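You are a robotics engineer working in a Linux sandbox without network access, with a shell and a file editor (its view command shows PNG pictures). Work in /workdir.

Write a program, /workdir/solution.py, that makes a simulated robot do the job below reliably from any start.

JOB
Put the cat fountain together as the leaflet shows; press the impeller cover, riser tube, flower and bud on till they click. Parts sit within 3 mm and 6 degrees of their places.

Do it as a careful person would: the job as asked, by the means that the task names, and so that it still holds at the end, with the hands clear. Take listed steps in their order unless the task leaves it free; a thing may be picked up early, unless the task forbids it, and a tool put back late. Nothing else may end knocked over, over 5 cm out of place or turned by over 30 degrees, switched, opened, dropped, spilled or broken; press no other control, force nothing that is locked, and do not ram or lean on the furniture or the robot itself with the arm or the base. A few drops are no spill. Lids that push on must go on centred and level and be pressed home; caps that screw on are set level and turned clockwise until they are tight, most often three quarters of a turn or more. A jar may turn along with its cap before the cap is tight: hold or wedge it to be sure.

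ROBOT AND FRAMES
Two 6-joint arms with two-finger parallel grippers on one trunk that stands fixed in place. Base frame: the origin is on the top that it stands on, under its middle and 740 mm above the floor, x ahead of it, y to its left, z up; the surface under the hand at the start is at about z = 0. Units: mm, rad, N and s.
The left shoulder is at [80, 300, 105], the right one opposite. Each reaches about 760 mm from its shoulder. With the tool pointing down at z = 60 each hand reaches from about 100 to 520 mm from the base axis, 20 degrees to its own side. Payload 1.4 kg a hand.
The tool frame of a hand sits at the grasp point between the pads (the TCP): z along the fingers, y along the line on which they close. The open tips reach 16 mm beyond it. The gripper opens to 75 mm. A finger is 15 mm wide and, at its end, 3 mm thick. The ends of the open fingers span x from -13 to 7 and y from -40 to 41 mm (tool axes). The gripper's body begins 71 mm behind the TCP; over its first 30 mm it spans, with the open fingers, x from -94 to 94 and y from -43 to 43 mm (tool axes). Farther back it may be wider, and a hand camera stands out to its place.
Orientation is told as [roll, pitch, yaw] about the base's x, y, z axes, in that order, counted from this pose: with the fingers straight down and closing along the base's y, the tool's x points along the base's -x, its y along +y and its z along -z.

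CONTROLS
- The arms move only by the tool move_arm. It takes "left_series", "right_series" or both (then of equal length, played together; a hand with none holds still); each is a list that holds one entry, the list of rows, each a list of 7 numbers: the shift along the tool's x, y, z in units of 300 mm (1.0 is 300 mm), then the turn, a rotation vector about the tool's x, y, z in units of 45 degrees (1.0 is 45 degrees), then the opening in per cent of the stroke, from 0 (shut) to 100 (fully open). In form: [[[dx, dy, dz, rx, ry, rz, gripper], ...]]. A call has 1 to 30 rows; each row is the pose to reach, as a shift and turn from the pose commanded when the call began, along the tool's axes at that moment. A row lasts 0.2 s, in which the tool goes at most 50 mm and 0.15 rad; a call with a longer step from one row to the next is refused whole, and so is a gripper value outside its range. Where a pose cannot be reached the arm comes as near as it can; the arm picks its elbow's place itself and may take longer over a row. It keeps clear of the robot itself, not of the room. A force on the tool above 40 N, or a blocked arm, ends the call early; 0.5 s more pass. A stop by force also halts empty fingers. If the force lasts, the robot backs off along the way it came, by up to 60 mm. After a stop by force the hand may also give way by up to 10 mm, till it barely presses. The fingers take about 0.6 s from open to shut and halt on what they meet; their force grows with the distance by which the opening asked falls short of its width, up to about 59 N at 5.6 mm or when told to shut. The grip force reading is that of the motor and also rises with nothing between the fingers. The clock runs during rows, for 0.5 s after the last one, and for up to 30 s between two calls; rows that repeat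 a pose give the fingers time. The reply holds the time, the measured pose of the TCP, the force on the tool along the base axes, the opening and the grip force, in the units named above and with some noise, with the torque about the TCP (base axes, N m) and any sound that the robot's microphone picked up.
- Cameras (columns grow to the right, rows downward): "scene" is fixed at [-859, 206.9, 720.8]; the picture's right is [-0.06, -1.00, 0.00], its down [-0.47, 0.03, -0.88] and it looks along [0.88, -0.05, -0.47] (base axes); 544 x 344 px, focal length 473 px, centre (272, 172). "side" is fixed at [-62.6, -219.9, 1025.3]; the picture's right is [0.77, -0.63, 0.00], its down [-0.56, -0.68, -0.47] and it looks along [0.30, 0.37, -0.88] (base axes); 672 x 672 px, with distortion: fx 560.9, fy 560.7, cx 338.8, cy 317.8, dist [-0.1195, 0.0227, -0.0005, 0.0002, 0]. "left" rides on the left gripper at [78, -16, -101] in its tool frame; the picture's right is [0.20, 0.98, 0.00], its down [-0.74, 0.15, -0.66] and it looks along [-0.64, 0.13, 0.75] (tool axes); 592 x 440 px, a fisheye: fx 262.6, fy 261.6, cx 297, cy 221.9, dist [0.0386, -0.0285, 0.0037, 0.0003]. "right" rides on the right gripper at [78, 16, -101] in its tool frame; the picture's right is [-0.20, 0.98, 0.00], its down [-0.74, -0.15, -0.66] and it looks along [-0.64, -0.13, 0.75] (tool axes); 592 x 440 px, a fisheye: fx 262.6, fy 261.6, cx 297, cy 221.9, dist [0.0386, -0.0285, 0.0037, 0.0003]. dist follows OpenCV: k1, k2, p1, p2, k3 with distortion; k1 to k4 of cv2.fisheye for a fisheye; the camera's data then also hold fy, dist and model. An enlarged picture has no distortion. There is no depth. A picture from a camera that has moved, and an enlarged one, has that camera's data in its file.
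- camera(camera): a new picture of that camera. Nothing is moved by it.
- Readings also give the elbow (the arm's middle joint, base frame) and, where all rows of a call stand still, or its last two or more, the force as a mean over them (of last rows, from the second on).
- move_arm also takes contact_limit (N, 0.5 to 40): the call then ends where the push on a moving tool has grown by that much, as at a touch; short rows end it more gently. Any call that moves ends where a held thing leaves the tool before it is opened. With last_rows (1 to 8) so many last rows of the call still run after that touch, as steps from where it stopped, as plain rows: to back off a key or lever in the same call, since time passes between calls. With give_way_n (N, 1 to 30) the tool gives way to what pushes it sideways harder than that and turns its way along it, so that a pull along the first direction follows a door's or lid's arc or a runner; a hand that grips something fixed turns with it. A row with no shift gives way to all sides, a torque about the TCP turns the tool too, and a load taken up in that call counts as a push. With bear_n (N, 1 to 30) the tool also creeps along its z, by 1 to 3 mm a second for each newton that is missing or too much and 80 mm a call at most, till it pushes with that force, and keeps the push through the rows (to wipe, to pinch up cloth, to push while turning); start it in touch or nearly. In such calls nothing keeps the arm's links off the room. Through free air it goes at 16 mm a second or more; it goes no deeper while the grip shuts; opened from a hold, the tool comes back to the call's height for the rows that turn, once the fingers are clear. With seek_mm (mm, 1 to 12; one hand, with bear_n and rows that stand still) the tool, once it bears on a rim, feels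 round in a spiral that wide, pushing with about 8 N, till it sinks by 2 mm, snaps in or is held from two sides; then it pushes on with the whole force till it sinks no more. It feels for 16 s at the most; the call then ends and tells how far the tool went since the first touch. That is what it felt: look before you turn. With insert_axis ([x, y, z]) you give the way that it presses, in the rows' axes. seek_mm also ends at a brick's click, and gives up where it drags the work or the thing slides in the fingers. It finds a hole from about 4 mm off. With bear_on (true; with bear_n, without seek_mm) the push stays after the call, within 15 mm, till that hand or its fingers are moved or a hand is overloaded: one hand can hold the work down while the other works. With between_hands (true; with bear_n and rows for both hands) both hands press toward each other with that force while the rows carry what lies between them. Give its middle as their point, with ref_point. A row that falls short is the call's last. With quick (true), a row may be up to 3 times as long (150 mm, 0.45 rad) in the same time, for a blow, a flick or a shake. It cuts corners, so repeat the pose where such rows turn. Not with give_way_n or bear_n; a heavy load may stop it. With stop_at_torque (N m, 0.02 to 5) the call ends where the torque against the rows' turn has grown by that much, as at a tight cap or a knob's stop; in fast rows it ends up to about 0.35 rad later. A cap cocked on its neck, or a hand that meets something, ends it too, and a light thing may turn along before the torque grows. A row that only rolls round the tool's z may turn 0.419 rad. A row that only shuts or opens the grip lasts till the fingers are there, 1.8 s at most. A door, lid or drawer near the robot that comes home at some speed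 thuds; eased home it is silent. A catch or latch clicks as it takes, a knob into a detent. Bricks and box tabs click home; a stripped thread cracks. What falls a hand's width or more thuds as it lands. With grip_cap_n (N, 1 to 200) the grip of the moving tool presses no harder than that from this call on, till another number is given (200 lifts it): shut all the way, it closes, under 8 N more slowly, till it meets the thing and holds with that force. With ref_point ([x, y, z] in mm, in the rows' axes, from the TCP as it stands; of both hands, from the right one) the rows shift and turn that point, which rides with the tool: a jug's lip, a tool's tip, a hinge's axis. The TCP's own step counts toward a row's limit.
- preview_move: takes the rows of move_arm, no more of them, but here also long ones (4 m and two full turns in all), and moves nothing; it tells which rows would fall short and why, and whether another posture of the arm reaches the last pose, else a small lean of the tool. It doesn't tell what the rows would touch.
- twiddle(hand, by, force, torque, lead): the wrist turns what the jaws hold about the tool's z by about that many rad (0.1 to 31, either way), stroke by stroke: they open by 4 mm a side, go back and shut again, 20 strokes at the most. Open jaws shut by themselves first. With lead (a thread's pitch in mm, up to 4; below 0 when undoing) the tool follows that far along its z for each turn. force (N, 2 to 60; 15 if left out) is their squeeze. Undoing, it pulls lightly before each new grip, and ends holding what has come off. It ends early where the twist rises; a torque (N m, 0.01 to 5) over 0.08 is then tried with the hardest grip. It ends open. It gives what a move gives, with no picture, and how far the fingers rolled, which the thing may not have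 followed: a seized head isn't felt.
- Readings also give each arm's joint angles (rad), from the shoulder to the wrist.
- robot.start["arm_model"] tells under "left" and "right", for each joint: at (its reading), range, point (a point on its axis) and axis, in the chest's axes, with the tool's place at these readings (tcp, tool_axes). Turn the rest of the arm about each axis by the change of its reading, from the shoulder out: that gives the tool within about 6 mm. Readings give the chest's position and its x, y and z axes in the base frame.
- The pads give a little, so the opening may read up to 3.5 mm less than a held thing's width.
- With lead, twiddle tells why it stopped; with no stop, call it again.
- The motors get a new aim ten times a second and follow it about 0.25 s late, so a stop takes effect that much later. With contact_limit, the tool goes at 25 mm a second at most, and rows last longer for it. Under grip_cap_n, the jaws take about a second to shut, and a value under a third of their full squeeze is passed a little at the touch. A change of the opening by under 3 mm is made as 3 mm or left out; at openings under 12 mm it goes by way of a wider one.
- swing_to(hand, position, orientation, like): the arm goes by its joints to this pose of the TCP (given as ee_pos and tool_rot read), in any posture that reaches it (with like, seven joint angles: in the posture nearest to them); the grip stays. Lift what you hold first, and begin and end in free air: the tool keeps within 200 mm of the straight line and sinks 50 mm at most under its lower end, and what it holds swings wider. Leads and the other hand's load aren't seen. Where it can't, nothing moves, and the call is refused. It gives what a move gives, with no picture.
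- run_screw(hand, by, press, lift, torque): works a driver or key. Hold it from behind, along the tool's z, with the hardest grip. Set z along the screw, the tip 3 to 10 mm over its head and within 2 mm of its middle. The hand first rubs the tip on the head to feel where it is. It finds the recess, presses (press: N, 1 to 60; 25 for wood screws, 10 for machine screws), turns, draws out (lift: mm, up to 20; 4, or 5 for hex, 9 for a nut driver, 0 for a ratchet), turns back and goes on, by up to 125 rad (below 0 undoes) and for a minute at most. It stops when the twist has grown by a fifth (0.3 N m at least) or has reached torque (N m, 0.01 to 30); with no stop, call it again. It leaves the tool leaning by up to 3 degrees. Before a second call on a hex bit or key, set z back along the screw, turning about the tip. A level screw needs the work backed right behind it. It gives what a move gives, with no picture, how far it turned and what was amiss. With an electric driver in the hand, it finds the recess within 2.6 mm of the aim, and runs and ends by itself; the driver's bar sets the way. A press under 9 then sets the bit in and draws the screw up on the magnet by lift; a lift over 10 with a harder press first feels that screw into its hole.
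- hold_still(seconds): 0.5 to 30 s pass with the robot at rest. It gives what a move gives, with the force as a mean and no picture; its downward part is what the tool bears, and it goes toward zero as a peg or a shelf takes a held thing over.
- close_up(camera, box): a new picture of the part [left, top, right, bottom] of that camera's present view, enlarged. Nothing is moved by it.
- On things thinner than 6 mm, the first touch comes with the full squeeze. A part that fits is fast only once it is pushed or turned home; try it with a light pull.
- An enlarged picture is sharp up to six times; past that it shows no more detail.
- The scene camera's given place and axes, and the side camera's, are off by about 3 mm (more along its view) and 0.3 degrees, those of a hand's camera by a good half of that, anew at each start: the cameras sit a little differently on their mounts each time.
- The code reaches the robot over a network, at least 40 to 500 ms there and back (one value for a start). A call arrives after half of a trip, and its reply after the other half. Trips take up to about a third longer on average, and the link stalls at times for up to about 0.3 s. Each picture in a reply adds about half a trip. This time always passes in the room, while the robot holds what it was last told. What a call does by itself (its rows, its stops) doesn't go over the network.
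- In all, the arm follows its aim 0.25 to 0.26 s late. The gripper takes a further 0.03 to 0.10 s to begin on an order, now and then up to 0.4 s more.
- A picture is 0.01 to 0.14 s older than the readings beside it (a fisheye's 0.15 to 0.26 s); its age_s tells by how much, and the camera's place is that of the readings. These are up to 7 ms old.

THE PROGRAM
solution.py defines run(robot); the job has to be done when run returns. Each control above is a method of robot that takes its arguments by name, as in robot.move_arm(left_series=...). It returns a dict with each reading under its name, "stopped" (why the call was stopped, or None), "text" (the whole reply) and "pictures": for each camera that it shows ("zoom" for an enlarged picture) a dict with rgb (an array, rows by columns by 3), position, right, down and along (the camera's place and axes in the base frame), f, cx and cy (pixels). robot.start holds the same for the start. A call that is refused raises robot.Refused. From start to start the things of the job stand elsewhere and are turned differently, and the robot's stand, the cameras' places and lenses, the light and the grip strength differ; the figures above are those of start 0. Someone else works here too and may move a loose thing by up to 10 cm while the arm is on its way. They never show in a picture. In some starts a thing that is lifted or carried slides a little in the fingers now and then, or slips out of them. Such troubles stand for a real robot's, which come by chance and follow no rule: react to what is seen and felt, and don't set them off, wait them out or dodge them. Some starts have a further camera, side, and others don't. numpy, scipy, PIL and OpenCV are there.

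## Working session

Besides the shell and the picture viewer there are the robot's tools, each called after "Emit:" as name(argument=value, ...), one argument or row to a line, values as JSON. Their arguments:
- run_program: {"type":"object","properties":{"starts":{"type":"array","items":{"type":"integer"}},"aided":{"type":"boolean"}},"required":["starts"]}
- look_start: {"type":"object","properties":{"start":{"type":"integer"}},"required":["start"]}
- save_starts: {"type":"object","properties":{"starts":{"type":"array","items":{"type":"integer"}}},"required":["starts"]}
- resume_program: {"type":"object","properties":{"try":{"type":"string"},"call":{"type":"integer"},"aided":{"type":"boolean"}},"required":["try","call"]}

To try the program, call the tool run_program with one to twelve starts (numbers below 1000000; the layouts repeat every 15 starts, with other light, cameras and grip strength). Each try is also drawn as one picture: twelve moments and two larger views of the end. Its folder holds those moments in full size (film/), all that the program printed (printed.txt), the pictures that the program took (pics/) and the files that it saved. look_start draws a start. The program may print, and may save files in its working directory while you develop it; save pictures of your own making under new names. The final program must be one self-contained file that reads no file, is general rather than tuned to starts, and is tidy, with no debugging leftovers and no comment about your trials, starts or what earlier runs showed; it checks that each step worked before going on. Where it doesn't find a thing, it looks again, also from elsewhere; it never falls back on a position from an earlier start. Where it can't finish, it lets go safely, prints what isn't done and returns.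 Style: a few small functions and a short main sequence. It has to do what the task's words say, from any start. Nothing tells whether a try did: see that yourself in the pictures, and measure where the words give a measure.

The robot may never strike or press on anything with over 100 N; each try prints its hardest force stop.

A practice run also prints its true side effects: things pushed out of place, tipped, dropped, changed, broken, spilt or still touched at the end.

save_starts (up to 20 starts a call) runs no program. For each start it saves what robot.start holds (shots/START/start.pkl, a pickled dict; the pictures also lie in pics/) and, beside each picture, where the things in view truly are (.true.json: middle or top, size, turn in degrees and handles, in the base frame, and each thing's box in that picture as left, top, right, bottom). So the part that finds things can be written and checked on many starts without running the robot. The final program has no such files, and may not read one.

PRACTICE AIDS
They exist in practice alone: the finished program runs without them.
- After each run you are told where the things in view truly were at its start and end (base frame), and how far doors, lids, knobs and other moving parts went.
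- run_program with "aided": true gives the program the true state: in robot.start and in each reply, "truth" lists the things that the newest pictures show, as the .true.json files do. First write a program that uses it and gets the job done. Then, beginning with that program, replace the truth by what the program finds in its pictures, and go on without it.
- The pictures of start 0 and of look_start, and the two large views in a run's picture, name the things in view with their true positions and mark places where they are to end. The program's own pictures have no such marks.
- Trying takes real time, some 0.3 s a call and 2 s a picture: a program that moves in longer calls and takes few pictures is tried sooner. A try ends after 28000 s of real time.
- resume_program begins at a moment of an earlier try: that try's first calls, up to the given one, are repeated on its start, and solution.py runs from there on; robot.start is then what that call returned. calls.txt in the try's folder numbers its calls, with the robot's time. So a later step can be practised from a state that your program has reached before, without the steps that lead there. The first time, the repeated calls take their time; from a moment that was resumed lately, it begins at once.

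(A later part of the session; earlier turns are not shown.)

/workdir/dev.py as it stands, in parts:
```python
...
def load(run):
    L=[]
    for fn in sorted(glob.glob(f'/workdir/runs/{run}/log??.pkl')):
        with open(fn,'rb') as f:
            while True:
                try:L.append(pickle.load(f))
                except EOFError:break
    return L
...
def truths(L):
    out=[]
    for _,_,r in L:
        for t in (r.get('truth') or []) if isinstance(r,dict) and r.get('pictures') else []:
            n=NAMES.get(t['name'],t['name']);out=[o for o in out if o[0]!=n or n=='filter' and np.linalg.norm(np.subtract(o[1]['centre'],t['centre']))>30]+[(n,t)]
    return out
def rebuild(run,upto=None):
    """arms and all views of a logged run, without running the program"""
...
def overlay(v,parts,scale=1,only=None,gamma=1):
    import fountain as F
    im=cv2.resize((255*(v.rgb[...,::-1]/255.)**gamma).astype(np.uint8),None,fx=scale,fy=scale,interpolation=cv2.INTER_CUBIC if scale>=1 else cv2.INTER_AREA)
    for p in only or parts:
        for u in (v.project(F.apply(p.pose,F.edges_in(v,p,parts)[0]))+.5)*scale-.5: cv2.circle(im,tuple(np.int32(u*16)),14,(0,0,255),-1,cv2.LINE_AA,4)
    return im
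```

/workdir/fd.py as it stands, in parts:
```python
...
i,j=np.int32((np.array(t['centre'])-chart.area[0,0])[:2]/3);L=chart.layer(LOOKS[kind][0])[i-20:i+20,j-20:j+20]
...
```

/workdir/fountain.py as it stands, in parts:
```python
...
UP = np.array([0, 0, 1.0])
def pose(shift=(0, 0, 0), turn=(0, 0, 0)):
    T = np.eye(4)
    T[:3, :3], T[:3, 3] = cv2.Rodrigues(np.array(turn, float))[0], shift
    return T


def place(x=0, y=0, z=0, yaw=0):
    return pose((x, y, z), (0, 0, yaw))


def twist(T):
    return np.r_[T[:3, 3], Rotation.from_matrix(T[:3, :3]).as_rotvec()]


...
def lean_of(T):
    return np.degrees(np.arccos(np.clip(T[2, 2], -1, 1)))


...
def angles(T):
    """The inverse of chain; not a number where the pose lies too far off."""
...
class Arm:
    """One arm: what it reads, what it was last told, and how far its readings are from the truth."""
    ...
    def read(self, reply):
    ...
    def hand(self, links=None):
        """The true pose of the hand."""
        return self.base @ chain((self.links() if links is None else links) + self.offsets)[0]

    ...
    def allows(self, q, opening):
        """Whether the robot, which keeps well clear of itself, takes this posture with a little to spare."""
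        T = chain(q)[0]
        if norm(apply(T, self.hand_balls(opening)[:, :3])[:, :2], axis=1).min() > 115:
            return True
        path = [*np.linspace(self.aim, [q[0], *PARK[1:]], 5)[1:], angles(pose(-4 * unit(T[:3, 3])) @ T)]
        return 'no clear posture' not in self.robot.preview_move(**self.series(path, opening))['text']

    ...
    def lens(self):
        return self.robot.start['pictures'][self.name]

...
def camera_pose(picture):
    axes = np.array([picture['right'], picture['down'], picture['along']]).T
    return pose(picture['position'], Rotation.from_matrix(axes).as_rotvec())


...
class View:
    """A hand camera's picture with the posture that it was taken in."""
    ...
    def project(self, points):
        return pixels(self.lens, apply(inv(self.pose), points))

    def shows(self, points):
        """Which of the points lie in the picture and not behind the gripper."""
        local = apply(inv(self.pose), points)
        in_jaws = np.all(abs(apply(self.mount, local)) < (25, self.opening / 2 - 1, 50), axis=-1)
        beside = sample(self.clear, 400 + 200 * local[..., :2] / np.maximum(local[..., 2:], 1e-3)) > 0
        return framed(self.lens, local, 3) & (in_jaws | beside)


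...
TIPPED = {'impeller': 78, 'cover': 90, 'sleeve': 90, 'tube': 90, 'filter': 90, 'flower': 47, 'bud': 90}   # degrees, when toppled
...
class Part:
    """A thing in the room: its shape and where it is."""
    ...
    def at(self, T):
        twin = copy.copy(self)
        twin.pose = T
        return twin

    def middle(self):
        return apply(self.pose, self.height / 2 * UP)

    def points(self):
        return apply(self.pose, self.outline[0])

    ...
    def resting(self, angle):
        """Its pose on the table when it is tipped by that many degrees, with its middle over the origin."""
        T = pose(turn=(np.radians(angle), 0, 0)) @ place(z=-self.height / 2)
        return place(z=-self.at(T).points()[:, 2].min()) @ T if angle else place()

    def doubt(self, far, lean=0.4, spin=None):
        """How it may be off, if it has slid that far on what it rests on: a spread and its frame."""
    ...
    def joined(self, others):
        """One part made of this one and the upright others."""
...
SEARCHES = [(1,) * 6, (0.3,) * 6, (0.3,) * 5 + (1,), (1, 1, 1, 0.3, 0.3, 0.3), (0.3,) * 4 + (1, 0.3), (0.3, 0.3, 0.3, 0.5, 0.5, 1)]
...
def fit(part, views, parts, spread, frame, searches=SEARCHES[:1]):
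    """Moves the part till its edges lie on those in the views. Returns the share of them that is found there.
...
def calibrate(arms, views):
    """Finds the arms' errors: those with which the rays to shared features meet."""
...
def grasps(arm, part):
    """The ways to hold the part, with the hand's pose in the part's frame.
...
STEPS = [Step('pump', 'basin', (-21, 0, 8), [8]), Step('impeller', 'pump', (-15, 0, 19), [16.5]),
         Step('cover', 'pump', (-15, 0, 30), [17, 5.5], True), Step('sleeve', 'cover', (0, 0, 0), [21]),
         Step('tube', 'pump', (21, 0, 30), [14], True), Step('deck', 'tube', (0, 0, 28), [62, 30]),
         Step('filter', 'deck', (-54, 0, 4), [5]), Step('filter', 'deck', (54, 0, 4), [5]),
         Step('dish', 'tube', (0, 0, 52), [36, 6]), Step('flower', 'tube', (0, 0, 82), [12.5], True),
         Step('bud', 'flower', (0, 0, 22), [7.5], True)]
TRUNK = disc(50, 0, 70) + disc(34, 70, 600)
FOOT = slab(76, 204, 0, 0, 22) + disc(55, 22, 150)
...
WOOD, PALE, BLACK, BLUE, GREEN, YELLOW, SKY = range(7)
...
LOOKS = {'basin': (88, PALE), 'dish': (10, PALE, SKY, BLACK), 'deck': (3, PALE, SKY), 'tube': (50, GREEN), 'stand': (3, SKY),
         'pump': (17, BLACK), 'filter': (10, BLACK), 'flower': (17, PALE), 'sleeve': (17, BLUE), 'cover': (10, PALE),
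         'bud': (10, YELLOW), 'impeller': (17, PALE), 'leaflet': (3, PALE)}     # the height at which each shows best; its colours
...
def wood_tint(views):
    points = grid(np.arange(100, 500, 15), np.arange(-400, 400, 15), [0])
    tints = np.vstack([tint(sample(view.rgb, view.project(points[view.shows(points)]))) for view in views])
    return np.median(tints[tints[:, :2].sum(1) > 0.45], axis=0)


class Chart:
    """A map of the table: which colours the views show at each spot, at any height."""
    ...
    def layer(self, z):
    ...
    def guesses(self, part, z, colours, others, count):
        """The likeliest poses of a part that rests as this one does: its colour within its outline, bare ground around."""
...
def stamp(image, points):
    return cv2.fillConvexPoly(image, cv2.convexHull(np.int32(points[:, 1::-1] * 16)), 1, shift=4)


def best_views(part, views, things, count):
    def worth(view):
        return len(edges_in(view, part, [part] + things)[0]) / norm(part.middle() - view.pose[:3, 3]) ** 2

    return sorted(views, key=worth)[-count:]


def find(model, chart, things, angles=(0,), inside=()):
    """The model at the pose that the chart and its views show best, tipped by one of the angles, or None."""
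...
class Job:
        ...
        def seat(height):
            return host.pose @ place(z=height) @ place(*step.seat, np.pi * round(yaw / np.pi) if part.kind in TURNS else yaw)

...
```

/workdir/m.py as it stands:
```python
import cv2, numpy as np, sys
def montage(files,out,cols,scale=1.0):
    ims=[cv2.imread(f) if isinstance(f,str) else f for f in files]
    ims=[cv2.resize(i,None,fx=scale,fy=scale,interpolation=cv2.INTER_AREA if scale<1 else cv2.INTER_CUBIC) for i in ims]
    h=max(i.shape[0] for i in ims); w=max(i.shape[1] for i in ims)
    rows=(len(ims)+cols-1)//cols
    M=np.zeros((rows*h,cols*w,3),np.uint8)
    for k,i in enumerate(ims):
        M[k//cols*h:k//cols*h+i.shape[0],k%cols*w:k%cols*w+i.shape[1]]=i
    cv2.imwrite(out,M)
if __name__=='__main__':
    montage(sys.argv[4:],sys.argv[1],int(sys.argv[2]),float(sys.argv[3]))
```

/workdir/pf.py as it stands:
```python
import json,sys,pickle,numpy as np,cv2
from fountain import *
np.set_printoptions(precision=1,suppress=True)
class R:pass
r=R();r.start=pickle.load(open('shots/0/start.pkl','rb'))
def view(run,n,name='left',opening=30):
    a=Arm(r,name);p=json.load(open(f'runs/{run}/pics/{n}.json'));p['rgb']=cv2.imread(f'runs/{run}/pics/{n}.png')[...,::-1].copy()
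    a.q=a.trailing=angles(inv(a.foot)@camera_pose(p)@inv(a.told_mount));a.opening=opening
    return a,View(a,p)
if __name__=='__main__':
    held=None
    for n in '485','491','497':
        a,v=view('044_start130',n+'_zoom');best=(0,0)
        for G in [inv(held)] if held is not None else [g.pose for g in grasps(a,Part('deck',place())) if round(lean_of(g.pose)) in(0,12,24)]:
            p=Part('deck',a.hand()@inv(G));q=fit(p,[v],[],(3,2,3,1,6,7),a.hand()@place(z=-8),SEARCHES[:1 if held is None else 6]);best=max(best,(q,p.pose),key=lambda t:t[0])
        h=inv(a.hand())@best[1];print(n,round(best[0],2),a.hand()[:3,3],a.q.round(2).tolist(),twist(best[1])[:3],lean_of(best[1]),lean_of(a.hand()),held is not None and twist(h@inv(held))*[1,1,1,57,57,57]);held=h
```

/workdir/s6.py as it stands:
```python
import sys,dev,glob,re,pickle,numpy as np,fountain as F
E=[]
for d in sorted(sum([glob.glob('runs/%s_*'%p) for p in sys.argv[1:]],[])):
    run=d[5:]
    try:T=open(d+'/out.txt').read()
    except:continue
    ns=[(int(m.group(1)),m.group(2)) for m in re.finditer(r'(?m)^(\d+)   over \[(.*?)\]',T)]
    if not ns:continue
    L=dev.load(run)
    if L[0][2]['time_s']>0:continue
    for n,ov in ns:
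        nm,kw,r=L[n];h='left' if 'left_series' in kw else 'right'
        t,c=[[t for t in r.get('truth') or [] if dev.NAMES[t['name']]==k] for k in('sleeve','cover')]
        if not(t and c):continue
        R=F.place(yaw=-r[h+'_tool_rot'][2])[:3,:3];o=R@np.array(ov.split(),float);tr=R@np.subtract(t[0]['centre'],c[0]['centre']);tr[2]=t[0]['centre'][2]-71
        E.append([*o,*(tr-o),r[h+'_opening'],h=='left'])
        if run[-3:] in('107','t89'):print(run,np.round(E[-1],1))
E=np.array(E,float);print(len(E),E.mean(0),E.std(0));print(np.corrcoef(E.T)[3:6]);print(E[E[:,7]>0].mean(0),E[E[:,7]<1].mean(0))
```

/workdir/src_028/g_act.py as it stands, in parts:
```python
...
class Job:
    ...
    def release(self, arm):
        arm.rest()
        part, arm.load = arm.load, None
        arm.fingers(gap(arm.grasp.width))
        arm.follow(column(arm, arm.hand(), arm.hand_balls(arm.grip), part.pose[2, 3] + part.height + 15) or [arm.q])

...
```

```bash
cd /workdir && OMP_NUM_THREADS=1 python pf.py; P=runs/044_start130/pics; ls $P | grep png | awk -F_ '$1>475 && $1<520' | tr '\n' ' '; python m.py v/a.png 3 0.6 $P/491_zoom.png $P/497_zoom.png $P/487_zoom.png; grep -n -B22 -A2 "held up" runs/041_start99/out.txt | cut -c1-150 | head -40
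```

```text
485 0.77 [463.2 243.6 186.7] [-0.14, 0.54, -0.7, -0.1, 0.01, 0.0] [465.8 245.1 161.8] 3.043351472051874 15.08067804734783 False
491 0.76 [390.2 148.7 160.5] [-0.43, 0.29, -0.23, -0.32, 0.06, 0.28] [392.8 149.9 135.7] 3.001059697409915 15.18001319004789 [ 0.   0.   0.1  0.   0.1 -0. ]
497 0.76 [387.9 148.7 144.1] [-0.43, 0.24, -0.1, -0.43, 0.06, 0.28] [391.2 149.5 119.3] 4.720194538658741 16.77025300466365 [ 0.  -0.  -0.1  0.  -0.1  0. ]
483_left.png 485_zoom.png 486_zoom.png 487_zoom.png 491_zoom.png 497_zoom.png 518_right.png 205-634   sink [-0.1 -0.1 -0.9] [ 1.9 -1.6  8. ] 
206-637   fit filter 0.77 moved [ 0.  -0.3 -0.4 -0.1  0.  -0. ] err [0.7 2.  1.8] true [290.0, 107.0, 78.0] 0
207-638 off [ 0.  -0.3 -0.4 -0.   0.   0. ]
208-644 == dish left 12.0 False
209-648   fit dish 0.74 moved [ 3.2 -1.   0.7  0.   0.1 -0.4] err [2.5 1.1 1. ] true [154.0, -46.0, 13.0] 0
210-650   fit dish 0.76 moved [-0.7 -0.5  0.1  0.2  0.4 -0. ] err [2.5 0.3 1.1] true [154.0, -46.0, 13.0] 0
211-652 at [ 0.9 -0.   0.1]
212-653 gripped 30.2
213-659   fit dish 0.78 moved [ 1.  -1.3  0.6  0.4  0.   0. ] err [0.3 2.8 2.3] true [394.0, 164.0, 164.0] 1
214-659   fit dish 0.66 moved [ 0.  -1.7 -0.6 -0.5  0.9 -0.6] err [1.  2.5 1.1] true [394.0, 164.0, 164.0] 1
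215-659 held [-0.4  1.7  0.7 -0.4  0.1  0.1]
216-660   fit basin 0.69 moved [-1.1 -0.2 -2.3 -0.4  0.2  0. ] err [ 0.3  1.  17.6] true [333.0, 74.0, 48.0] 0
217-661   fit tube 0.89 moved [ 0.4  0.8 -0.   0.  -0.1 -0. ] err [ 0.4  1.1 -0.3] true [333.0, 74.0, 85.0] 0
218-665   fit dish 0.8 moved [ 0.1  0.1  0.1  0.  -0.  -0. ] err [-0.3  3.2  2.5] true [333.0, 73.0, 140.0] 0
219-665   fit dish 0.8 moved [ 0.1  0.1  0.1  0.  -0.  -0. ] err [-0.3  3.2  2.5] true [333.0, 73.0, 140.0] 0
220-665 held [-0.1 -0.1  0.1 -0.   0.  -0. ]
221-671   dip [0. 0.] 0 [ 0.2 -0.2 -0.8] 0.3 [-1.7  1.8 -0.2]
222-672   dip [0. 0.] 5 [ 0.6 -0.6 -1.2] 0.3 [-4.   3.  -0.6]
223-673   dip [0. 0.] 9 [-0.1 -0.6 -6.9] 1.23 [-2.   2.1 -2. ]
224-675   fit dish 0.78 moved [ 1.6  0.2 -0.2  1.  -5.5 -7. ] err [0.2 2.6 1.7] true [334.0, 73.0, 129.0] 3
225-675   fit dish 0.78 moved [ 1.6  0.2 -0.2  1.  -5.5 -7.1] err [0.2 2.6 1.7] true [334.0, 73.0, 129.0] 3
226-675 held [ 0.8 -0.1 -0.5 -1.1  5.5 -7. ]
227:Setback: the left hand is held up by something
228-706   fit dish 0.74 moved [ 0.4  0.5 -5.9  0.5  0.3 -0.1] err [-1.1  1.3  3. ] true [430.0, 297.0, 33.0] 6
229-706   fit dish 0.75 moved [ 0.4  0.5 -5.9  0.5  0.3 -0.1] err [-1.1  1.3  2.9] true [430.0, 297.0, 33.0] 6
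```

View /workdir/v/a.png

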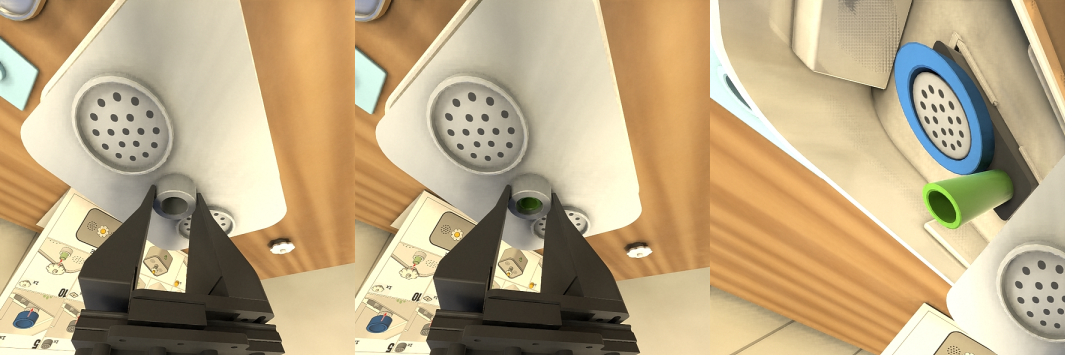

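```bash
cd /workdir && cat > s7.py <<'E'
import sys,glob,re
for kind in 'deck','dish':
  out=[]
  for d in sorted(sum([glob.glob('runs/%s_*'%p) for p in sys.argv[1:]],[])):
    try:T=open(d+'/out.txt').read()
    except:continue
    for B in re.split(r'(?m)^\d+ == ',T):
        if B.startswith(kind) and 'dip' in B:
            s=[];last=None
            for l in B[B.index('fit tube'):].split('\n'):
                m=re.match(r'(\d+)   fit %s .*true \[.*, (.*)\.0\] (\d+)'%kind,l)
                if m and m.group(1)!=last:last=m.group(1);s.append(' %s/%s'%(m.group(2),m.group(3)))
                if ' dip ' in l:s.append('.')
            out.append(d[14:]+':'+''.join(s))
  print(kind,' | '.join(out))
E
python s7.py 041 042 043
```

```text
deck 100: 139/2. 109/0... 105/2. 77/0 | 84: 141/0. 109/0... 77/0 | 88: 142/0. 109/1... 106/2. 77/0 | 89: 141/0. 110/0. 77/0 | 90: 143/1. 110/2... 106/1. 77/0 | 91: 142/1. 110/0. 77/0 | 92: 141/0. 109/0. 77/0 | 93: 142/1. 109/0. 77/0 | 99: 142/0. 110/0... 77/0 | 101: 143/0. 111/0. 77/0 | 102: 141/0. 109/0. 77/0 | 103: 140/1. 110/1. 77/0 | 105: 141/0. 110/0.. 77/0 | 108: 142/0. 109/0. 77/0 | 110: 142/0. 109/0. 77/0 | 111: 141/0... 139/0. 107/1. 77/0 | 113: 143/0. 109/0. 77/0 | 114: 141/0. 109/1.. 77/0 | 118: 140/0. 110/1. 77/0 | 128: 142/0. 110/0. 77/0 | 129: 142/0. 110/0. 77/0 | 104: 142/0. 109/0. 77/0 | 106: 142/1... 139/0. 110/0... 103/3... 107/2... 105/2... 106/2. 77/0 | 107: 143/0. 110/0... 107/1... 107/0... 107/1.. 77/0 | 109: 141/0. 109/0. 77/0 | 112: 141/0. 109/1. 77/0 | 115: 141/0... 139/0. 110/0. 77/0 | 117: 142/0. 109/0. 77/0 | 133: 141/0. 109/0. 77/0 | 144: 142/0. 110/1... 77/0 | 159: 141/0. 109/0. 77/0
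dish 100: 140/0. 110/0... 108/1. 103/0 | 84: 140/1... 136/0... 138/1.. 110/1... 109/0.. 103/0 | 89: 136/1. 111/0. 103/0 | 90: 141/0. 112/0. 103/0 | 91: 140/0. 111/0. 103/0 | 92: 141/0. 111/1. 103/0 | 93: 140/1... 110/0... 103/0 103/0 | 99: 140/0... 129/3 33/6 | 99: 142/0. 112/0. 103/0 | 101: 142/0... 139/0... 112/0... 108/1... 108/1... 103/0 | 102: 139/0... 136/0... 136/0... 136/0... 139/1... 136/1... 139/1... 139/1.. 109/0. 103/0 | 103: 141/0. 111/1... 108/1. 103/0 | 105: 141/1. 112/0. 103/0 | 108: 141/0. 110/0. 103/0 | 110: 143/1. 112/0. 103/0 | 111: 139/2... 135/2... 136/1... 136/0... 136/0. 110/1. 103/0 | 113: 141/0. 111/0. 103/0 | 114: 140/0. 111/1. 103/0 | 118: 142/0. 112/1... 108/0... 108/1... 108/1... 103/0 | 128: 142/1. 111/0... 108/1. 103/0 | 129: 141/1. 111/1... 108/1. 103/0 | 104: 141/0. 112/0. 103/0 | 106: 142/0. 111/0.. 103/0 | 107: 141/0. 110/0. 103/0 | 109: 142/0. 111/0. 103/0 | 112: 141/0. 111/0... 103/0 | 115: 139/0... 136/1... 136/0. 109/0. 103/0 | 117: 141/0. 112/0. 103/0 | 133: 142/0. 111/0. 103/0 | 144: 142/1.. 112/0. 103/0 | 159: 142/1. 112/0. 103/0
```

```bash
cd /workdir && cat > s8.py <<'E'
from pf import *
import dev
a,v=view('044_start130','491_zoom');best=(0,0)
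for G in [g.pose for g in grasps(a,Part('deck',place())) if round(lean_of(g.pose))==12]:
    p=Part('deck',a.hand()@inv(G));q=fit(p,[v],[],(3,2,3,1,6,7),a.hand()@place(z=-8));best=max(best,(q,p.pose),key=lambda t:t[0])
D=best[1];h=inv(a.hand())@D
a,v=view('044_start130','486_zoom');a,w=view('044_start130','487_zoom');deck=Part('deck',a.hand()@h);best=(0,0)
for yaw in 0,np.pi:
    B=Part('basin',D@place(z=-132,yaw=yaw));S=[]
    for s in STEPS[:5]:S.append(Part(s.kind,next(t for t in[B,*S] if t.kind==s.host).pose@pose(s.seat)))
    W=B.joined(S);q=fit(W,[v],[deck],(4,4,4,2,2,2),W.pose,SEARCHES);q=fit(W,[v],[deck],(1,1,1,1,1,1),W.pose);print(q,twist(inv(B.pose)@W.pose)*[1,1,1,57,57,57])
    if q>.55:
        M=W.pose@inv(B.pose);P=[t.at(M@t.pose) for t in[B,*S]]
        for t in P[1],P[4],P[5]:
            b=t.pose;q=fit(t,[w],P+[deck],(1.5,1.5,1.5,3,3,1),t.pose,SEARCHES);print(t.kind,q,twist(inv(b)@t.pose)*[1,1,1,57,57,57])
        cv2.imwrite('v/a.png',np.hstack([dev.overlay(x,P+[deck]) for x in(v,w)]))
E
OMP_NUM_THREADS=1 python s8.py; grep -n close_up runs/044_start130/calls.txt | awk -F: '{print $1}' | tr '\n' ' ' | cut -c1-600; ls runs/044_start130/pics | grep zoom.png | cut -c1-3 | tr '\n' ' ' | cut -c1-600
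```

```text
0.6909406272734335 [-1.89 -2.81 -4.02 -0.53  0.06 -0.22]
pump 0.5299310261983637 [ 0.32 -0.15  0.06  0.25  1.29 -0.31]
sleeve 0.38066006781002765 [ 0.63 -0.31 -0.13  0.93  1.61  0.  ]
tube 0.9103456959652738 [-0.49 -0.27  0.3  -0.02  0.29  0.01]
0.788823794189999 [ 2.59  2.98 -3.72  0.52 -0.35 -0.53]
pump 0.8730970620266406 [-0.18  0.45  0.07 -0.05  0.86 -0.5 ]
sleeve 0.9532225223288746 [ 0.28  0.85  0.18 -0.45 -0.07  0.  ]
tube 0.9120106632461569 [ 0.02  0.18  0.23 -0.01  0.02  0.  ]
52 57 67 101 103 112 134 136 147 148 151 152 181 196 201 203 214 215 216 219 220 234 240 242 255 256 257 260 261 270 271 287 326 328 338 361 363 371 372 373 376 377 393 398 400 408 409 410 413 414 425 430 432 441 442 443 447 453 498 559 561 572 573 574 604 656 658 672 673 674 704 754 756 766 767 768 798 849 851 860 861 862 892 943 945 953 954 955 985 1035 1037 1045 1046 1047 1077 1129 1131 1139 1140 1141 1171 1221 1223 1232 1233 1234 1240 
066 072 085 100 100 101 101 104 109 109 110 110 110 113 118 119 119 119 120 121 123 123 128 128 129 129 129 130 134 158 160 173 174 177 178 210 226 232 234 246 247 248 251 252 267 274 276 290 291 292 295 296 306 307 324 364 366 376 400 403 411 412 413 416 417 434 440 442 450 451 452 455 456 468 473 475 485 486 487 491 497 544 606 608 619 620 621 653 705 707 722 723 724 755 806 808 818 819 820 851 903 905 914 915 916 947 998 
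```

```bash
cd /workdir && P=runs/044_start127/pics; cat runs/044_start127/printed.txt | uniq -c; ls $P | grep png | awk -F_ '$1>435 && $1<500' | tr '\n' ' '; python m.py v/a.png 2 1 $P/447_right.png $P/449_zoom.png
```

```text
      1 Setback: the filter is not where it was
      8 Setback: there is no way to stand the filter up
      1 Not in place: filter, dish, flower, bud
442_zoom.png 447_right.png 449_zoom.png 455_left.png 457_left.png 459_left.png 461_left.png 463_left.png 466_left.png 468_left.png 470_left.png 472_left.png 474_left.png 477_right.png 479_right.png 481_right.png 483_right.png 485_right.png 488_right.png 490_right.png 492_right.png 494_right.png 496_right.png 
```

View /workdir/v/a.png

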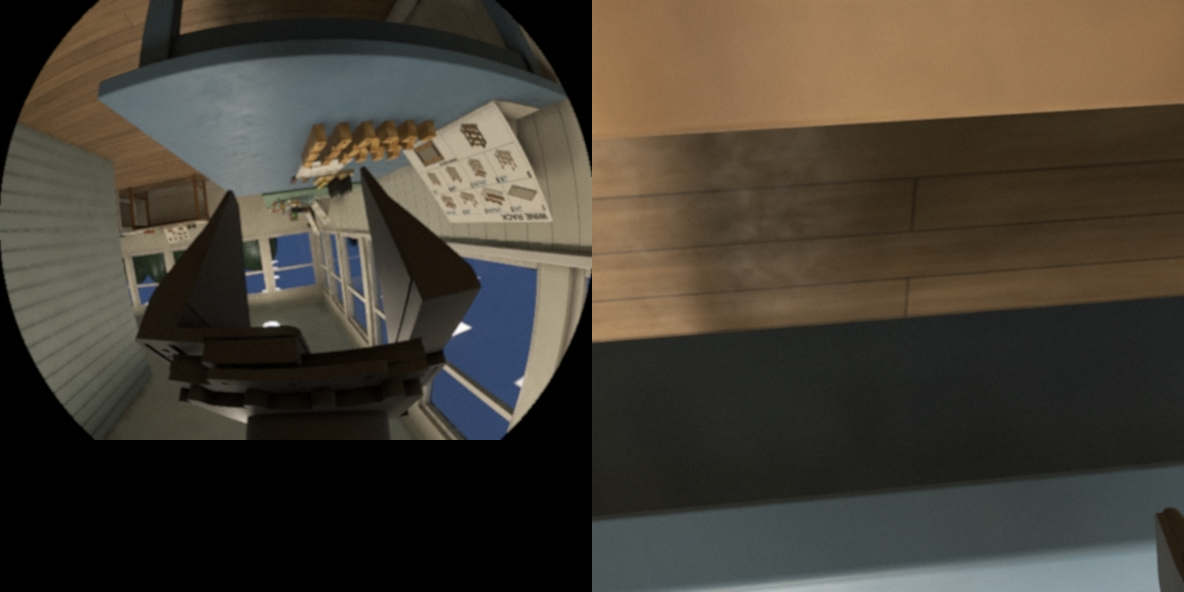

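Emit:
save_starts(
  starts=[127,130,122],
)

```text
shots/127: start.pkl, pics/000_scene.true.json, pics/000_right.true.json, pics/000_left.true.json, pics/000_side.true.json
shots/130: start.pkl, pics/000_scene.true.json, pics/000_right.true.json, pics/000_left.true.json, pics/000_side.true.json
shots/122: start.pkl, pics/000_scene.true.json, pics/000_right.true.json, pics/000_left.true.json, pics/000_side.true.json
```

```bash
cd /workdir && cat > rs.py <<'E'
"""replay the surveys of a final run from its saved pictures"""
import json,sys,glob,pickle,numpy as np,cv2,dev
import fountain as F
from fountain import *
np.set_printoptions(precision=1,suppress=True)
class R:pass
def setup(run):
    r=R();st=run.split('start')[1];r.start=pickle.load(open(f'shots/{st}/start.pkl','rb'))
    A={n:Arm(r,n) for n in('left','right')};A['left'].other,A['right'].other=A['right'],A['left']
    return A
def view(run,A,n,name=None,opening=75):
    p=json.load(open(f'runs/{run}/pics/{n}.json'));p['rgb']=cv2.imread(f'runs/{run}/pics/{n}.png')[...,::-1].copy()
    a=A[name or n.split('_')[1]];a.q=a.trailing=angles(inv(a.foot)@camera_pose(p)@inv(a.told_mount));a.opening=opening
    return View(a,p)
def views(run,A,lo,hi):
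    N=sorted((f.split('/')[-1][:-4] for f in glob.glob(f'runs/{run}/pics/*t.png')),key=lambda n:int(n.split('_')[0]))
    V=[view(run,A,n) for n in N if lo<=int(n.split('_')[0])<=hi][:20]
    for a in A.values():a.wood=wood_tint([v for v in V if v.arm is a])
    return V
if __name__=='__main__':
    run=sys.argv[1];A=setup(run);V=views(run,A,1,99);print(calibrate(list(A.values()),V))
    C=Chart(V);T=[Part('trunk',place(),TRUNK)]+[Part('foot',a.foot,FOOT) for a in A.values()]
    for k in LOOKS:
        for _ in range(1+(k=='filter')):
            if k=='filter':print([(round(float(s),2),P[:2,3]) for s,P in C.guesses(Part(k,place()),10,[BLACK],T,4)])
            p=find(Part(k,place()),C,T);T+=[p]*bool(p);print(k,p and p.middle())
    pickle.dump((A,V,T),open('rs.pkl','wb'))
    v=view(run,A,'447_right');print(v.arm.hand()[:3,3],lean_of(v.arm.hand()),v.project(np.array([[585,-669,8.]])))
    im=np.uint8(255*C.layer(3)[...,[BLACK,WOOD,PALE]]);im[C.table==0]//=2;cv2.imwrite('v/a.png',cv2.resize(im[::-1,::-1],None,fx=1.5,fy=1.5))
E
OMP_NUM_THREADS=1 python rs.py 044_start127
```

```text
4532
basin [ 326.8 -224.7   50.7]
dish [ 207.8 -475.2   13.9]
deck [187.   27.6  11.2]
tube [ 456.5 -496.    50.8]
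stand [ 435.3 -468.5   11.6]
pump [510.2 -17.   21.1]
[(0.28, array([ 525., -342.])), (0.2, array([ 333., -897.])), (0.17, array([-69.,  -9.])), (0.16, array([ 192., -900.]))]
filter [ 526.  -341.6    7.1]
[(0.2, array([ 333., -897.])), (0.17, array([-69.,  -9.])), (0.16, array([ 192., -900.])), (0.14, array([ 588., -687.]))]
filter [ 588.7 -686.     8.6]
flower [590.1 143.3  13.5]
sleeve [318.4 237.8  11.8]
cover [371.7  39.8   9.2]
bud [ 420.8 -654.     8.5]
impeller [ 500.8 -226.9   13.2]
leaflet [ 680.6 -143.1    2.1]
[ 181.5 -906.1  181.5] 49.88486226108554 [[676.7  -2.3]]
```

View /workdir/v/a.png

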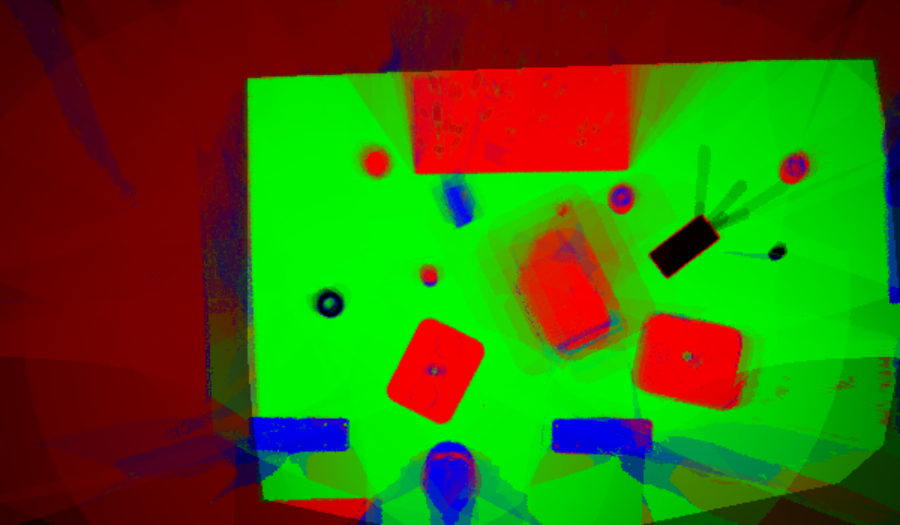

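```bash
cd /workdir
cp -r src src_044; cat fd.py | head -30; cat > cv.py <<'E'
"""cache calibrated first surveys + truth"""
import sys,glob,os,pickle,json,numpy as np,dev,rs,fountain as F
os.makedirs('cache',exist_ok=True)
for run in sys.argv[1:]:
    if os.path.exists(f'cache/{run}.pkl'):continue
    if os.path.exists(f'runs/{run}/log00.pkl'):
        R,A,V=dev.rebuild(run,110)
        if R.start['time_s']>0:continue
        V=[v for v in V if v.lens.get('model')=='fisheye'][:20];T=dev.truths(R.L[:V[-1].n+1])
        for a in A:a.wood=F.wood_tint([v for v in V if v.arm is a])
    else:
        A=rs.setup(run);V=rs.views(run,A,1,99);A=list(A.values())
        J=[json.load(open(f)) for f in glob.glob('shots/%s/pics/*.true.json'%run.split('start')[1])]
        T=dev.truths([(0,0,dict(truth=j if isinstance(j,list) else j['things'],pictures=1)) for j in J])
    F.calibrate(A,V)
    for a in A:a.robot=a.reply=None
    for v in V:v.clear=np.packbits(v.clear)
    pickle.dump((A,V,T),open(f'cache/{run}.pkl','wb'));print(run,len(T),flush=True)
E
head -c 400 shots/127/pics/000_scene.true.json; df -h . | tail -1; time OMP_NUM_THREADS=1 python cv.py 044_start127 043_start112
```

```text
# replays the first survey of a run and shows how one kind is sought
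import sys,dev,fountain as F
from fountain import *
run,kind=sys.argv[1:3];R=dev.Replay(run);job=Job(R);job.retreat()
views=[v for a in job.arms for v in job.tour(a)];calibrate(job.arms,views);chart=Chart(views)
for k in LOOKS:
    if k==kind:break
    job.things+=filter(None,[job.seek(k,chart,[0])])
m=Part(kind,place());t=[t for n,t in dev.truths(R.L[:1]) if n==kind][0];print(t['centre'])
rest=m.at(place(z=6*(kind=='tube')))
for s,T in chart.guesses(rest,LOOKS[kind][0],list(LOOKS[kind][1:]),job.things,4):
    p=m.at(T);V=best_views(p,views,job.things,4);print(s,T[:3,3],fit(p,V,job.things,*p.doubt(5)),p.middle())
p=m.at(dev.tpose(t));V=best_views(p,views,job.things,4);print('true',fit(p,V,job.things,*p.doubt(5)),p.middle());I=[]
for v in V:
    c=np.int32(v.project(p.middle()));im=cv2.copyMakeBorder(dev.overlay(v,[p]+job.things,3,[p]),180,180,180,180,0);I.append(im[c[1]*3:c[1]*3+360,c[0]*3:c[0]*3+360])
i,j=np.int32((np.array(t['centre'])-chart.area[0,0])[:2]/3);L=chart.layer(LOOKS[kind][0])[i-20:i+20,j-20:j+20]
J=[cv2.resize(np.uint8(255*L[...,[c]*3]),(360,360),interpolation=0) for c in(LOOKS[kind][1],WOOD,SKY,PALE)]
cv2.imwrite('v/a.png',np.vstack([np.hstack(I),np.hstack(J)]))
{"time_s": 0.0, "things": [{"name": "fountain basin", "centre": [328.0, -218.0, 48.0], "size": [190.0, 150.0, 96.0], "yaw": 26.0, "tilt": 0, "foot_top_z": [0.0, 96.0], "box": [258, 138, 331, 190]}, {"name": "fountain pump", "centre": [510.0, -12.0, 22.0], "size": [74.0, 42.0, 44.0], "yaw": -155.0, "tilt": 0, "foot_top_z": [0.0, 44.0], "box": [356, 150, 384, 166]}, {"name": "pump impeller", "centre/dev/vda        252G   15G   67G  18% /
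044_start127 13
043_start112 14
real	0m12.203s
user	0m11.810s
sys	0m0.299s
```

Emit:
save_starts(
  starts=[120,121,123,124,125,126,131,134,143],
)

```text
shots/120: start.pkl, pics/000_scene.true.json, pics/000_right.true.json, pics/000_left.true.json, pics/000_side.true.json
shots/121: start.pkl, pics/000_scene.true.json, pics/000_right.true.json, pics/000_left.true.json, pics/000_side.true.json
shots/123: start.pkl, pics/000_scene.true.json, pics/000_right.true.json, pics/000_left.true.json, pics/000_side.true.json
shots/124: start.pkl, pics/000_scene.true.json, pics/000_right.true.json, pics/000_left.true.json, pics/000_side.true.json
shots/125: start.pkl, pics/000_scene.true.json, pics/000_right.true.json, pics/000_left.true.json, pics/000_side.true.json
shots/126: start.pkl, pics/000_scene.true.json, pics/000_right.true.json, pics/000_left.true.json, pics/000_side.true.json
shots/131: start.pkl, pics/000_scene.true.json, pics/000_right.true.json, pics/000_left.true.json, pics/000_side.true.json
shots/134: start.pkl, pics/000_scene.true.json, pics/000_right.true.json, pics/000_left.true.json, pics/000_side.true.json
shots/143: start.pkl, pics/000_scene.true.json, pics/000_right.true.json, pics/000_left.true.json, pics/000_side.true.json
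```

```bash
cd /workdir && cat > ev.py <<'E'
import sys,glob,os,pickle,numpy as np,dev,cv2,fountain as F
from fountain import *
def load(f):
    A,V,T=pickle.load(open(f,'rb'))
    for v in V:v.clear=np.unpackbits(v.clear).reshape(800,800)
    return A,V,T
def sil(C,part,views):
    out=[]
    for v in views:
        col=C.colours[C.views.index(v)];P=part.points()
        if v.shows(P).mean()<.7:continue
        ins=stamp(np.zeros(col.shape,np.uint8),v.project(P)[:,::-1]);d=cv2.distanceTransform(1-ins,cv2.DIST_L2,3)
        ring=(d>1.5)&(d<4.5)
        out.append(np.r_[np.bincount(col[ins>0],minlength=7)/ins.sum(),np.bincount(col[ring],minlength=7)/ring.sum()])
    return np.array(out)
if __name__=='__main__':
  for f in sys.argv[1:]:
    o=f.replace('.pkl','.ev')
    if os.path.exists(o):continue
    A,V,T=load(f);C=Chart(V);things=[Part('trunk',place(),TRUNK)]+[Part('foot',a.foot,FOOT) for a in A];rows=[]
    for k in list(LOOKS)[:5]:things+=filter(None,[find(Part(k,place()),C,things)])
    for k in list(LOOKS)[5:12]:
        m=Part(k,place());ts=[np.array(t['centre']) for n,t in T if n==k];good=[]
        for angle,cnt in [(0,5),(TIPPED.get(k),2)][:1+(k in TIPPED)]:
            rest=m.at(m.resting(angle));z=min(LOOKS[k][0],10 if angle else np.inf)
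            for score,P in C.guesses(rest,z,list(LOOKS[k][1:]),things+good*bool(angle),cnt):
                if score<.03:break
                p=m.at(P);W=best_views(p,V,things,4);q=fit(p,W,things,*p.doubt(5),[(1,)*6,(2,2,1,1,1,1)])
                err=min([norm((p.middle()-t)[:2]) for t in ts],default=-1)
                near=min((norm((p.middle()-t['centre'])[:2]),n) for n,t in T)
                rows.append(dict(kind=k,angle=angle,score=score,share=q,err=err,near=near,pose=p.pose,sil=sil(C,p,W)))
                if 0<=err<22 and not angle:good.append(p)
        things+=good
    pickle.dump((rows,[(t.kind,t.pose) for t in things[3:]]),open(o,'wb'))
E
cat > ev.sh <<'E'
cd /workdir; export OMP_NUM_THREADS=1
ls runs | grep -E '^(034|038|041|042|043|044)_' | xargs -P2 -n4 python cv.py
ls cache/*.pkl | sort -r | xargs -P2 -n2 python ev.py
E
nohup bash ev.sh > ev.log 2>&1 &
```

```text
(no output)
```

```bash
cd /workdir && python - <<'E'
import re
s=open('s6.py').read()
s=s.replace("        E.append([*o,*(tr-o),r[h+'_opening'],h=='left'])","""        B=T[:T.index('\\n%d   over'%n)];B=B[B.rindex('gripped'):];H=np.array([x.split() for x in re.findall(r'held \\[(.*?)\\]',B)],float).sum(0)
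        cm=np.array([x.split() for x in re.findall(r'fit cover .*? moved \\[(.*?)\\]',B)],float)[:,2]
        E.append([*(tr-o),*H[:3],cm[0],cm[-1],r[h+'_opening']])""")
s=s[:s.index('E=np.array(E')]+"""E=np.array(E,float);print(len(E),E.mean(0),E.std(0));print(np.corrcoef(E.T)[:3])
for j in 0,2:
    X=np.c_[E[:,5:8],np.ones(len(E))];c=np.linalg.lstsq(X,E[:,j],rcond=None)[0];print(c,(E[:,j]-X@c).std())
"""
open('s6.py','w').write(s)
E
OMP_NUM_THREADS=1 python s6.py 034 038 041 042 043
```

```text
041_start89 [-0.6 -0.9  1.7  0.1  0.6  0.1  1.9 -0.2 37. ]
043_start107 [-1.   0.1  0.8  0.9 -0.1 -0.6  1.6 -0.9 37.3]
043_start107 [ 0.2  0.2  0.5 -0.2 -0.2  0.5  2.2 -0.8 36.9]
53 [-0.2  -0.16  0.57 -0.49  0.65 -0.26  1.18 -0.55 36.64] [0.92 0.69 0.83 1.04 0.93 1.92 0.85 0.29 1.26]
[[ 1.    0.28 -0.64 -0.64 -0.31 -0.04 -0.18 -0.11 -0.29]
 [ 0.28  1.   -0.14 -0.21 -0.68 -0.18 -0.18 -0.22  0.13]
 [-0.64 -0.14  1.    0.63  0.18  0.03  0.29  0.36  0.4 ]]
[-0.04 -0.19 -0.33 -0.17] 0.9007362173077168
[0.07 0.24 1.01 0.86] 0.7445877457317698
```

```bash
cd /workdir && cat >> s6.py <<'E'
E=E[abs(E[:,5])<4];print(len(E),E.std(0),np.corrcoef(E[:,3],E[:,5])[0,1])
for j in 0,1,2:
    X=np.c_[E[:,3:],np.ones(len(E))];X[:,5]-=36.6;c=np.linalg.lstsq(X,E[:,j],rcond=None)[0];print(c,(E[:,j]-X@c).std())
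    X=np.c_[E[:,3:6],np.ones(len(E))];c=np.linalg.lstsq(X,E[:,j],rcond=None)[0];print(c,(E[:,j]-X@c).std())
E
OMP_NUM_THREADS=1 python s6.py 034 038 041 042 043 | tail -7
```

```text
48 [0.92 0.68 0.83 0.84 0.91 0.97 0.88 0.28 1.14] -0.4185886807624929
[-0.85 -0.32  0.1   0.17  0.6  -0.08 -0.17] 0.5604974844169917
[-0.73 -0.25  0.05 -0.33] 0.6045624535454879
[-0.11 -0.41 -0.1  -0.   -0.24  0.13 -0.07] 0.49253263890971816
[-0.09 -0.46 -0.07  0.12] 0.5151985891822668
[ 0.57  0.08 -0.04  0.02  0.23  0.19  0.81] 0.5408718040611672
[ 0.69  0.05 -0.02  0.8 ] 0.5799265091115422
```

```bash
cd /workdir && cat > s9.py <<'E'
import sys,dev,glob,re,pickle,numpy as np,fountain as F
from fountain import *
E=[]
for d in sorted(sum([glob.glob('runs/%s_*'%p) for p in sys.argv[1:]],[])):
    run=d[5:];T=open(d+'/out.txt').read()
    ns=[(int(m.group(1)),m.group(2)) for m in re.finditer(r'(?m)^(\d+)   over \[(.*?)\]',T)]
    if not ns:continue
    L=dev.load(run)
    if L[0][2]['time_s']>0:continue
    for n,ov in ns:
        nm,kw,r=L[n];h='left' if 'left_series' in kw else 'right'
        B=T[:T.index('\n%d   over'%n)];g=int(re.findall(r'(\d+) gripped',B)[-1]);B=B[B.rindex('gripped'):];H=np.array([x.split() for x in re.findall(r'held \[(.*?)\]',B)],float)
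        O=np.array([L[k][2][h+'_opening'] for k in range(g,n+1) if L[k][0]!='preview_move'])
        print(run[9:],O[:2],O[2:].mean().round(1),O[2:].std().round(2),H[0],H[1][[0,2]])
E
OMP_NUM_THREADS=1 python s9.py 042 043
```

```text
Traceback (most recent call last):
  File "/workdir/s9.py", line 13, in <module>
    O=np.array([L[k][2][h+'_opening'] for k in range(g,n+1) if L[k][0]!='preview_move'])
                ~~~~~~~^^^^^^^^^^^^^^
KeyError: 'left_opening'
```

```bash
cd /workdir && sed -i "s/if L\[k\]\[0\]!='preview_move'/if h+'_opening' in L[k][2]/" s9.py && OMP_NUM_THREADS=1 python s9.py 042 043
```

```text
101 [40.9 37.2] 37.2 0.0 [ 0.4  0.5 -0.4 -0.2 -0.1  0.8] [0.  0.1]
102 [39.1 37.4] 37.4 0.0 [-1.6  0.9  0.7 -0.2  0.4  0.4] [-0.1  0. ]
103 [39.2 34.8] 34.8 0.0 [-3.5 -1.1 -4.4  0.  -4.1  0.1] [ 0.5 -0.8]
105 [38.  34.7] 34.7 0.0 [-0.   1.4  0.9  0.3 -0.  -1. ] [-0. -0.]
108 [40.  36.8] 36.8 0.0 [-0.2  0.2  0.8 -0.  -0.1  0. ] [0.1 0.1]
110 [38.4 38. ] 38.0 0.0 [ 0.5  0.3 -0.4  0.1 -0.3  0.2] [-0.1  0.2]
111 [37.4 36.7] 36.7 0.0 [-2.8  1.7 -3.7  0.2 -1.8 -0.3] [ 0.3 -0.6]
113 [40.  34.7] 34.8 0.1 [-0.5  0.7  0.2  0.1 -0.1 -0.1] [-0.1  0.2]
114 [40.  36.7] 36.7 0.0 [ 0.1  1.8  0.2  0.3 -0.3 -0.6] [-0.1 -0. ]
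118 [38.4 35.3] 35.3 0.0 [-2.9 -0.7 -5.5  0.3 -2.1 -0.9] [ 0.  -0.2]
128 [38.1 38.1] 38.1 0.0 [ 0.7  1.6  0.2  0.1 -0.2 -0.1] [-0.1  0.1]
129 [41.  35.6] 35.6 0.0 [ 0.3  2.4  0.4  0.3 -0.1 -0.4] [-0.1 -0.2]
104 [39.1 32.9] 32.9 0.0 [-3.   1.  -6.9  0.2 -2.  -0.3] [ 0.3 -0.6]
106 [40.5 35.4] 35.4 0.0 [-1.   2.1 -0.1 -0.3  0.3  1.4] [0.  0.2]
107 [40.7 37.3] 37.3 0.0 [ 0.7 -0.1 -0.5  0.1 -0.2 -0.3] [ 0.2 -0.1]
107 [38.9 36.9] 36.9 0.0 [-0.2 -0.3  0.4  0.4 -0.1 -1.4] [-0.   0.1]
109 [38.6 34.4] 34.4 0.07 [-0.4 -0.7  0.3  0.9 -0.6 -1.2] [ 0.1 -0. ]
112 [37.9 36.5] 36.5 0.0 [ 0.1  0.6 -0.6  0.2 -0.2 -0. ] [0.1 0.1]
115 [40.  36.8] 36.8 0.0 [-0.5  0.1  0.7  0.  -0.2  0.2] [0.2 0. ]
117 [38.9 38.9] 33.8 0.0 [ 0.1  0.6 -2.2  0.8 -1.4 -0.9] [-0.1 -0.1]
133 [40.7 37.5] 37.5 0.0 [-0.1 -0.2 -1.3  0.   0.  -0. ] [ 0.1 -0.1]
144 [40.9 37.4] 37.4 0.0 [-0.3  2.2 -0.9  0.1  0.2 -0.5] [ 0.1 -0.2]
159 [39.8 36.5] 36.5 0.0 [ 0.   2.1 -0.4  0.4 -0.2 -0.8] [-0.1 -0.1]
```

```bash
cd /workdir && for f in $(grep -l "slipped out" runs/0[34]*/out.txt); do echo $f; grep -B2 "slipped out" $f | cut -c1-90; done; grep -c . runs/044*/printed.txt; cat runs/044*/printed.txt | sort | uniq -c; cat runs/04[123]*/out.txt runs/038*/out.txt | grep Setback | sort | uniq -c | sort -rn; cat ev.log | wc -l; ls cache/*.ev | wc -l
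```

```text
runs/034_start68/out.txt
370 off [0.  0.  0.  0.  0.  1.1]
375 gripped 30.8
Setback: the sleeve slipped out of the fingers
runs/041_start89/out.txt
88 at [-0.1 -0.9  0.2]
89 gripped 10.7
Setback: the pump slipped out of the fingers
--
743 at [-0.   0.4  0.3]
744 gripped 29.2
Setback: the dish slipped out of the fingers
runs/042_start102/out.txt
712 at [-1.  -0.2 -0.9]
713 gripped 31.4
Setback: the dish slipped out of the fingers
runs/042_start118/out.txt
65 at [ 0.2  0.1 -0.7]
66 gripped 41.8
Setback: the pump slipped out of the fingers
runs/043_start112/out.txt
59 at [ 0.1 -0.1  0.9]
60 gripped 41.6
Setback: the pump slipped out of the fingers
runs/044_start120/printed.txt:0
runs/044_start121/printed.txt:1
runs/044_start122/printed.txt:10
runs/044_start123/printed.txt:0
runs/044_start124/printed.txt:0
runs/044_start125/printed.txt:0
runs/044_start126/printed.txt:0
runs/044_start127/printed.txt:10
runs/044_start130/printed.txt:10
runs/044_start131/printed.txt:0
runs/044_start134/printed.txt:1
runs/044_start143/printed.txt:1
      1 Not in place: deck, filter, filter, dish, flower, bud
      1 Not in place: filter, dish, flower, bud
      1 Not in place: sleeve, tube, deck, filter, filter, dish, flower, bud
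      7 Setback: the cover is not where it was
      1 Setback: the dish is not where it was
      1 Setback: the filter is not where it was
      1 Setback: the left hand is held up by something
      1 Setback: the pump does not go into its place
      2 Setback: the sleeve did not sit in its place
      1 Setback: the sleeve is not where it was
      8 Setback: the tube is not where it was
      8 Setback: there is no way to stand the filter up
     16 Setback: no hand reaches the bud
      8 Setback: no hand reaches the sleeve
      7 Setback: no hand reaches the filter
      5 Setback: the pump is not where it was
      4 Setback: the tube is not to be seen
      4 Setback: the fingers did not get hold of the bud
      3 Setback: the pump slipped out of the fingers
      2 Setback: the impeller is not where it was
      2 Setback: the filter is not where it was
      2 Setback: the dish slipped out of the fingers
      1 Setback: the sleeve is not where it was
      1 Setback: the sleeve did not sit in its place
      1 Setback: the pump does not go into its place
      1 Setback: the left hand is held up by something
      1 Setback: the flower is not where it was
      1 Setback: the filter does not go into its place
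      1 Setback: the dish is not where it was
      1 Setback: the dish does not go into its place
      1 Setback: the cover is not where it was
      1 Setback: stopped in row 5 (left hand): the arm was blocked (upper arm on something outside); the commanded pose is now the measured one
      1 Setback: stopped in row 14 (left hand): the held thing left the tool; the commanded pose is now the measured one
28
0ls: cannot access 'cache/*.ev': No such file or directory
```

```bash
cd /workdir && cat > s10.py <<'E'
from rs import *
import time,ev
for run,ns in ('044_start122',('387','440','492')),('044_start130',('620','723','819')):
    A0,V,T=ev.load(f'cache/{run}.pkl') if 0 else (None,)*3
    A=setup(run);V=views(run,A,1,99);calibrate(list(A.values()),V);B=find(Part('basin',place()),Chart(V),[]);I=[]
    for n in ns:
        v=view(run,A,n+'_zoom','left',33);S=[]
        for s in STEPS[:3 if '122' in run else 5]:S.append(Part(s.kind,next(t for t in[B,*S] if t.kind==s.host).pose@pose(s.seat)))
        if '130' in run:del S[3]
        W=S[0].joined(S[1:]);seat=W.pose;t=time.time();res=[]
        for k in range(9):
            w=W.at(seat@pose(6*UP,.15*(k>0)*place(yaw=k*np.pi/4)[:3,0]));q=fit(w,[v],[B],(5,5,3,5,5,5),w.pose,SEARCHES[:1]*2);res.append((q,k,w))
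        q,k,w=max(res);print(run,n,[round(r[0],2) for r in res],twist(inv(seat)@w.pose)*[1,1,1,57,57,57],round(time.time()-t));I.append(dev.overlay(v,[w,B],only=[w]))
    cv2.imwrite('v/%s.png'%run[-3:],np.hstack(I))
cv2.imwrite('v/a.png',cv2.resize(np.vstack([cv2.imread('v/%s.png'%n) for n in('122','130')]),None,fx=.6,fy=.6,interpolation=cv2.INTER_AREA))
E
OMP_NUM_THREADS=1 python s10.py | sed 's/np.float64//g'
```

```text
044_start122 387 [(0.82), (0.6), (0.79), (0.81), (0.82), (0.82), (0.82), (0.82), (0.68)] [  3.9  -4.6  10.4 -10.8  -6.5  -1.5] 3
044_start122 440 [(0.8), (0.69), (0.8), (0.8), (0.81), (0.81), (0.81), (0.8), (0.74)] [  3.8  -4.4  10.5 -10.8  -6.4  -1.5] 2
044_start122 492 [(0.77), (0.64), (0.76), (0.77), (0.77), (0.77), (0.77), (0.77), (0.61)] [  3.5  -2.9  10.2 -11.   -6.4  -1.6] 3
044_start130 620 [(0.2), (0.22), (0.2), (0.22), (0.19), (0.21), (0.2), (0.23), (0.19)] [ -6.9  10.5   4.8   4.1 -10.6   1.7] 6
044_start130 723 [(0.18), (0.21), (0.2), (0.2), (0.2), (0.2), (0.2), (0.2), (0.18)] [-5.6 12.8  6.5  1.9 -4.6 -3.2] 6
044_start130 819 [(0.18), (0.21), (0.19), (0.19), (0.18), (0.16), (0.19), (0.17), (0.17)] [-9.   9.8  6.3 -4.6 -0.7 -3.1] 6
```

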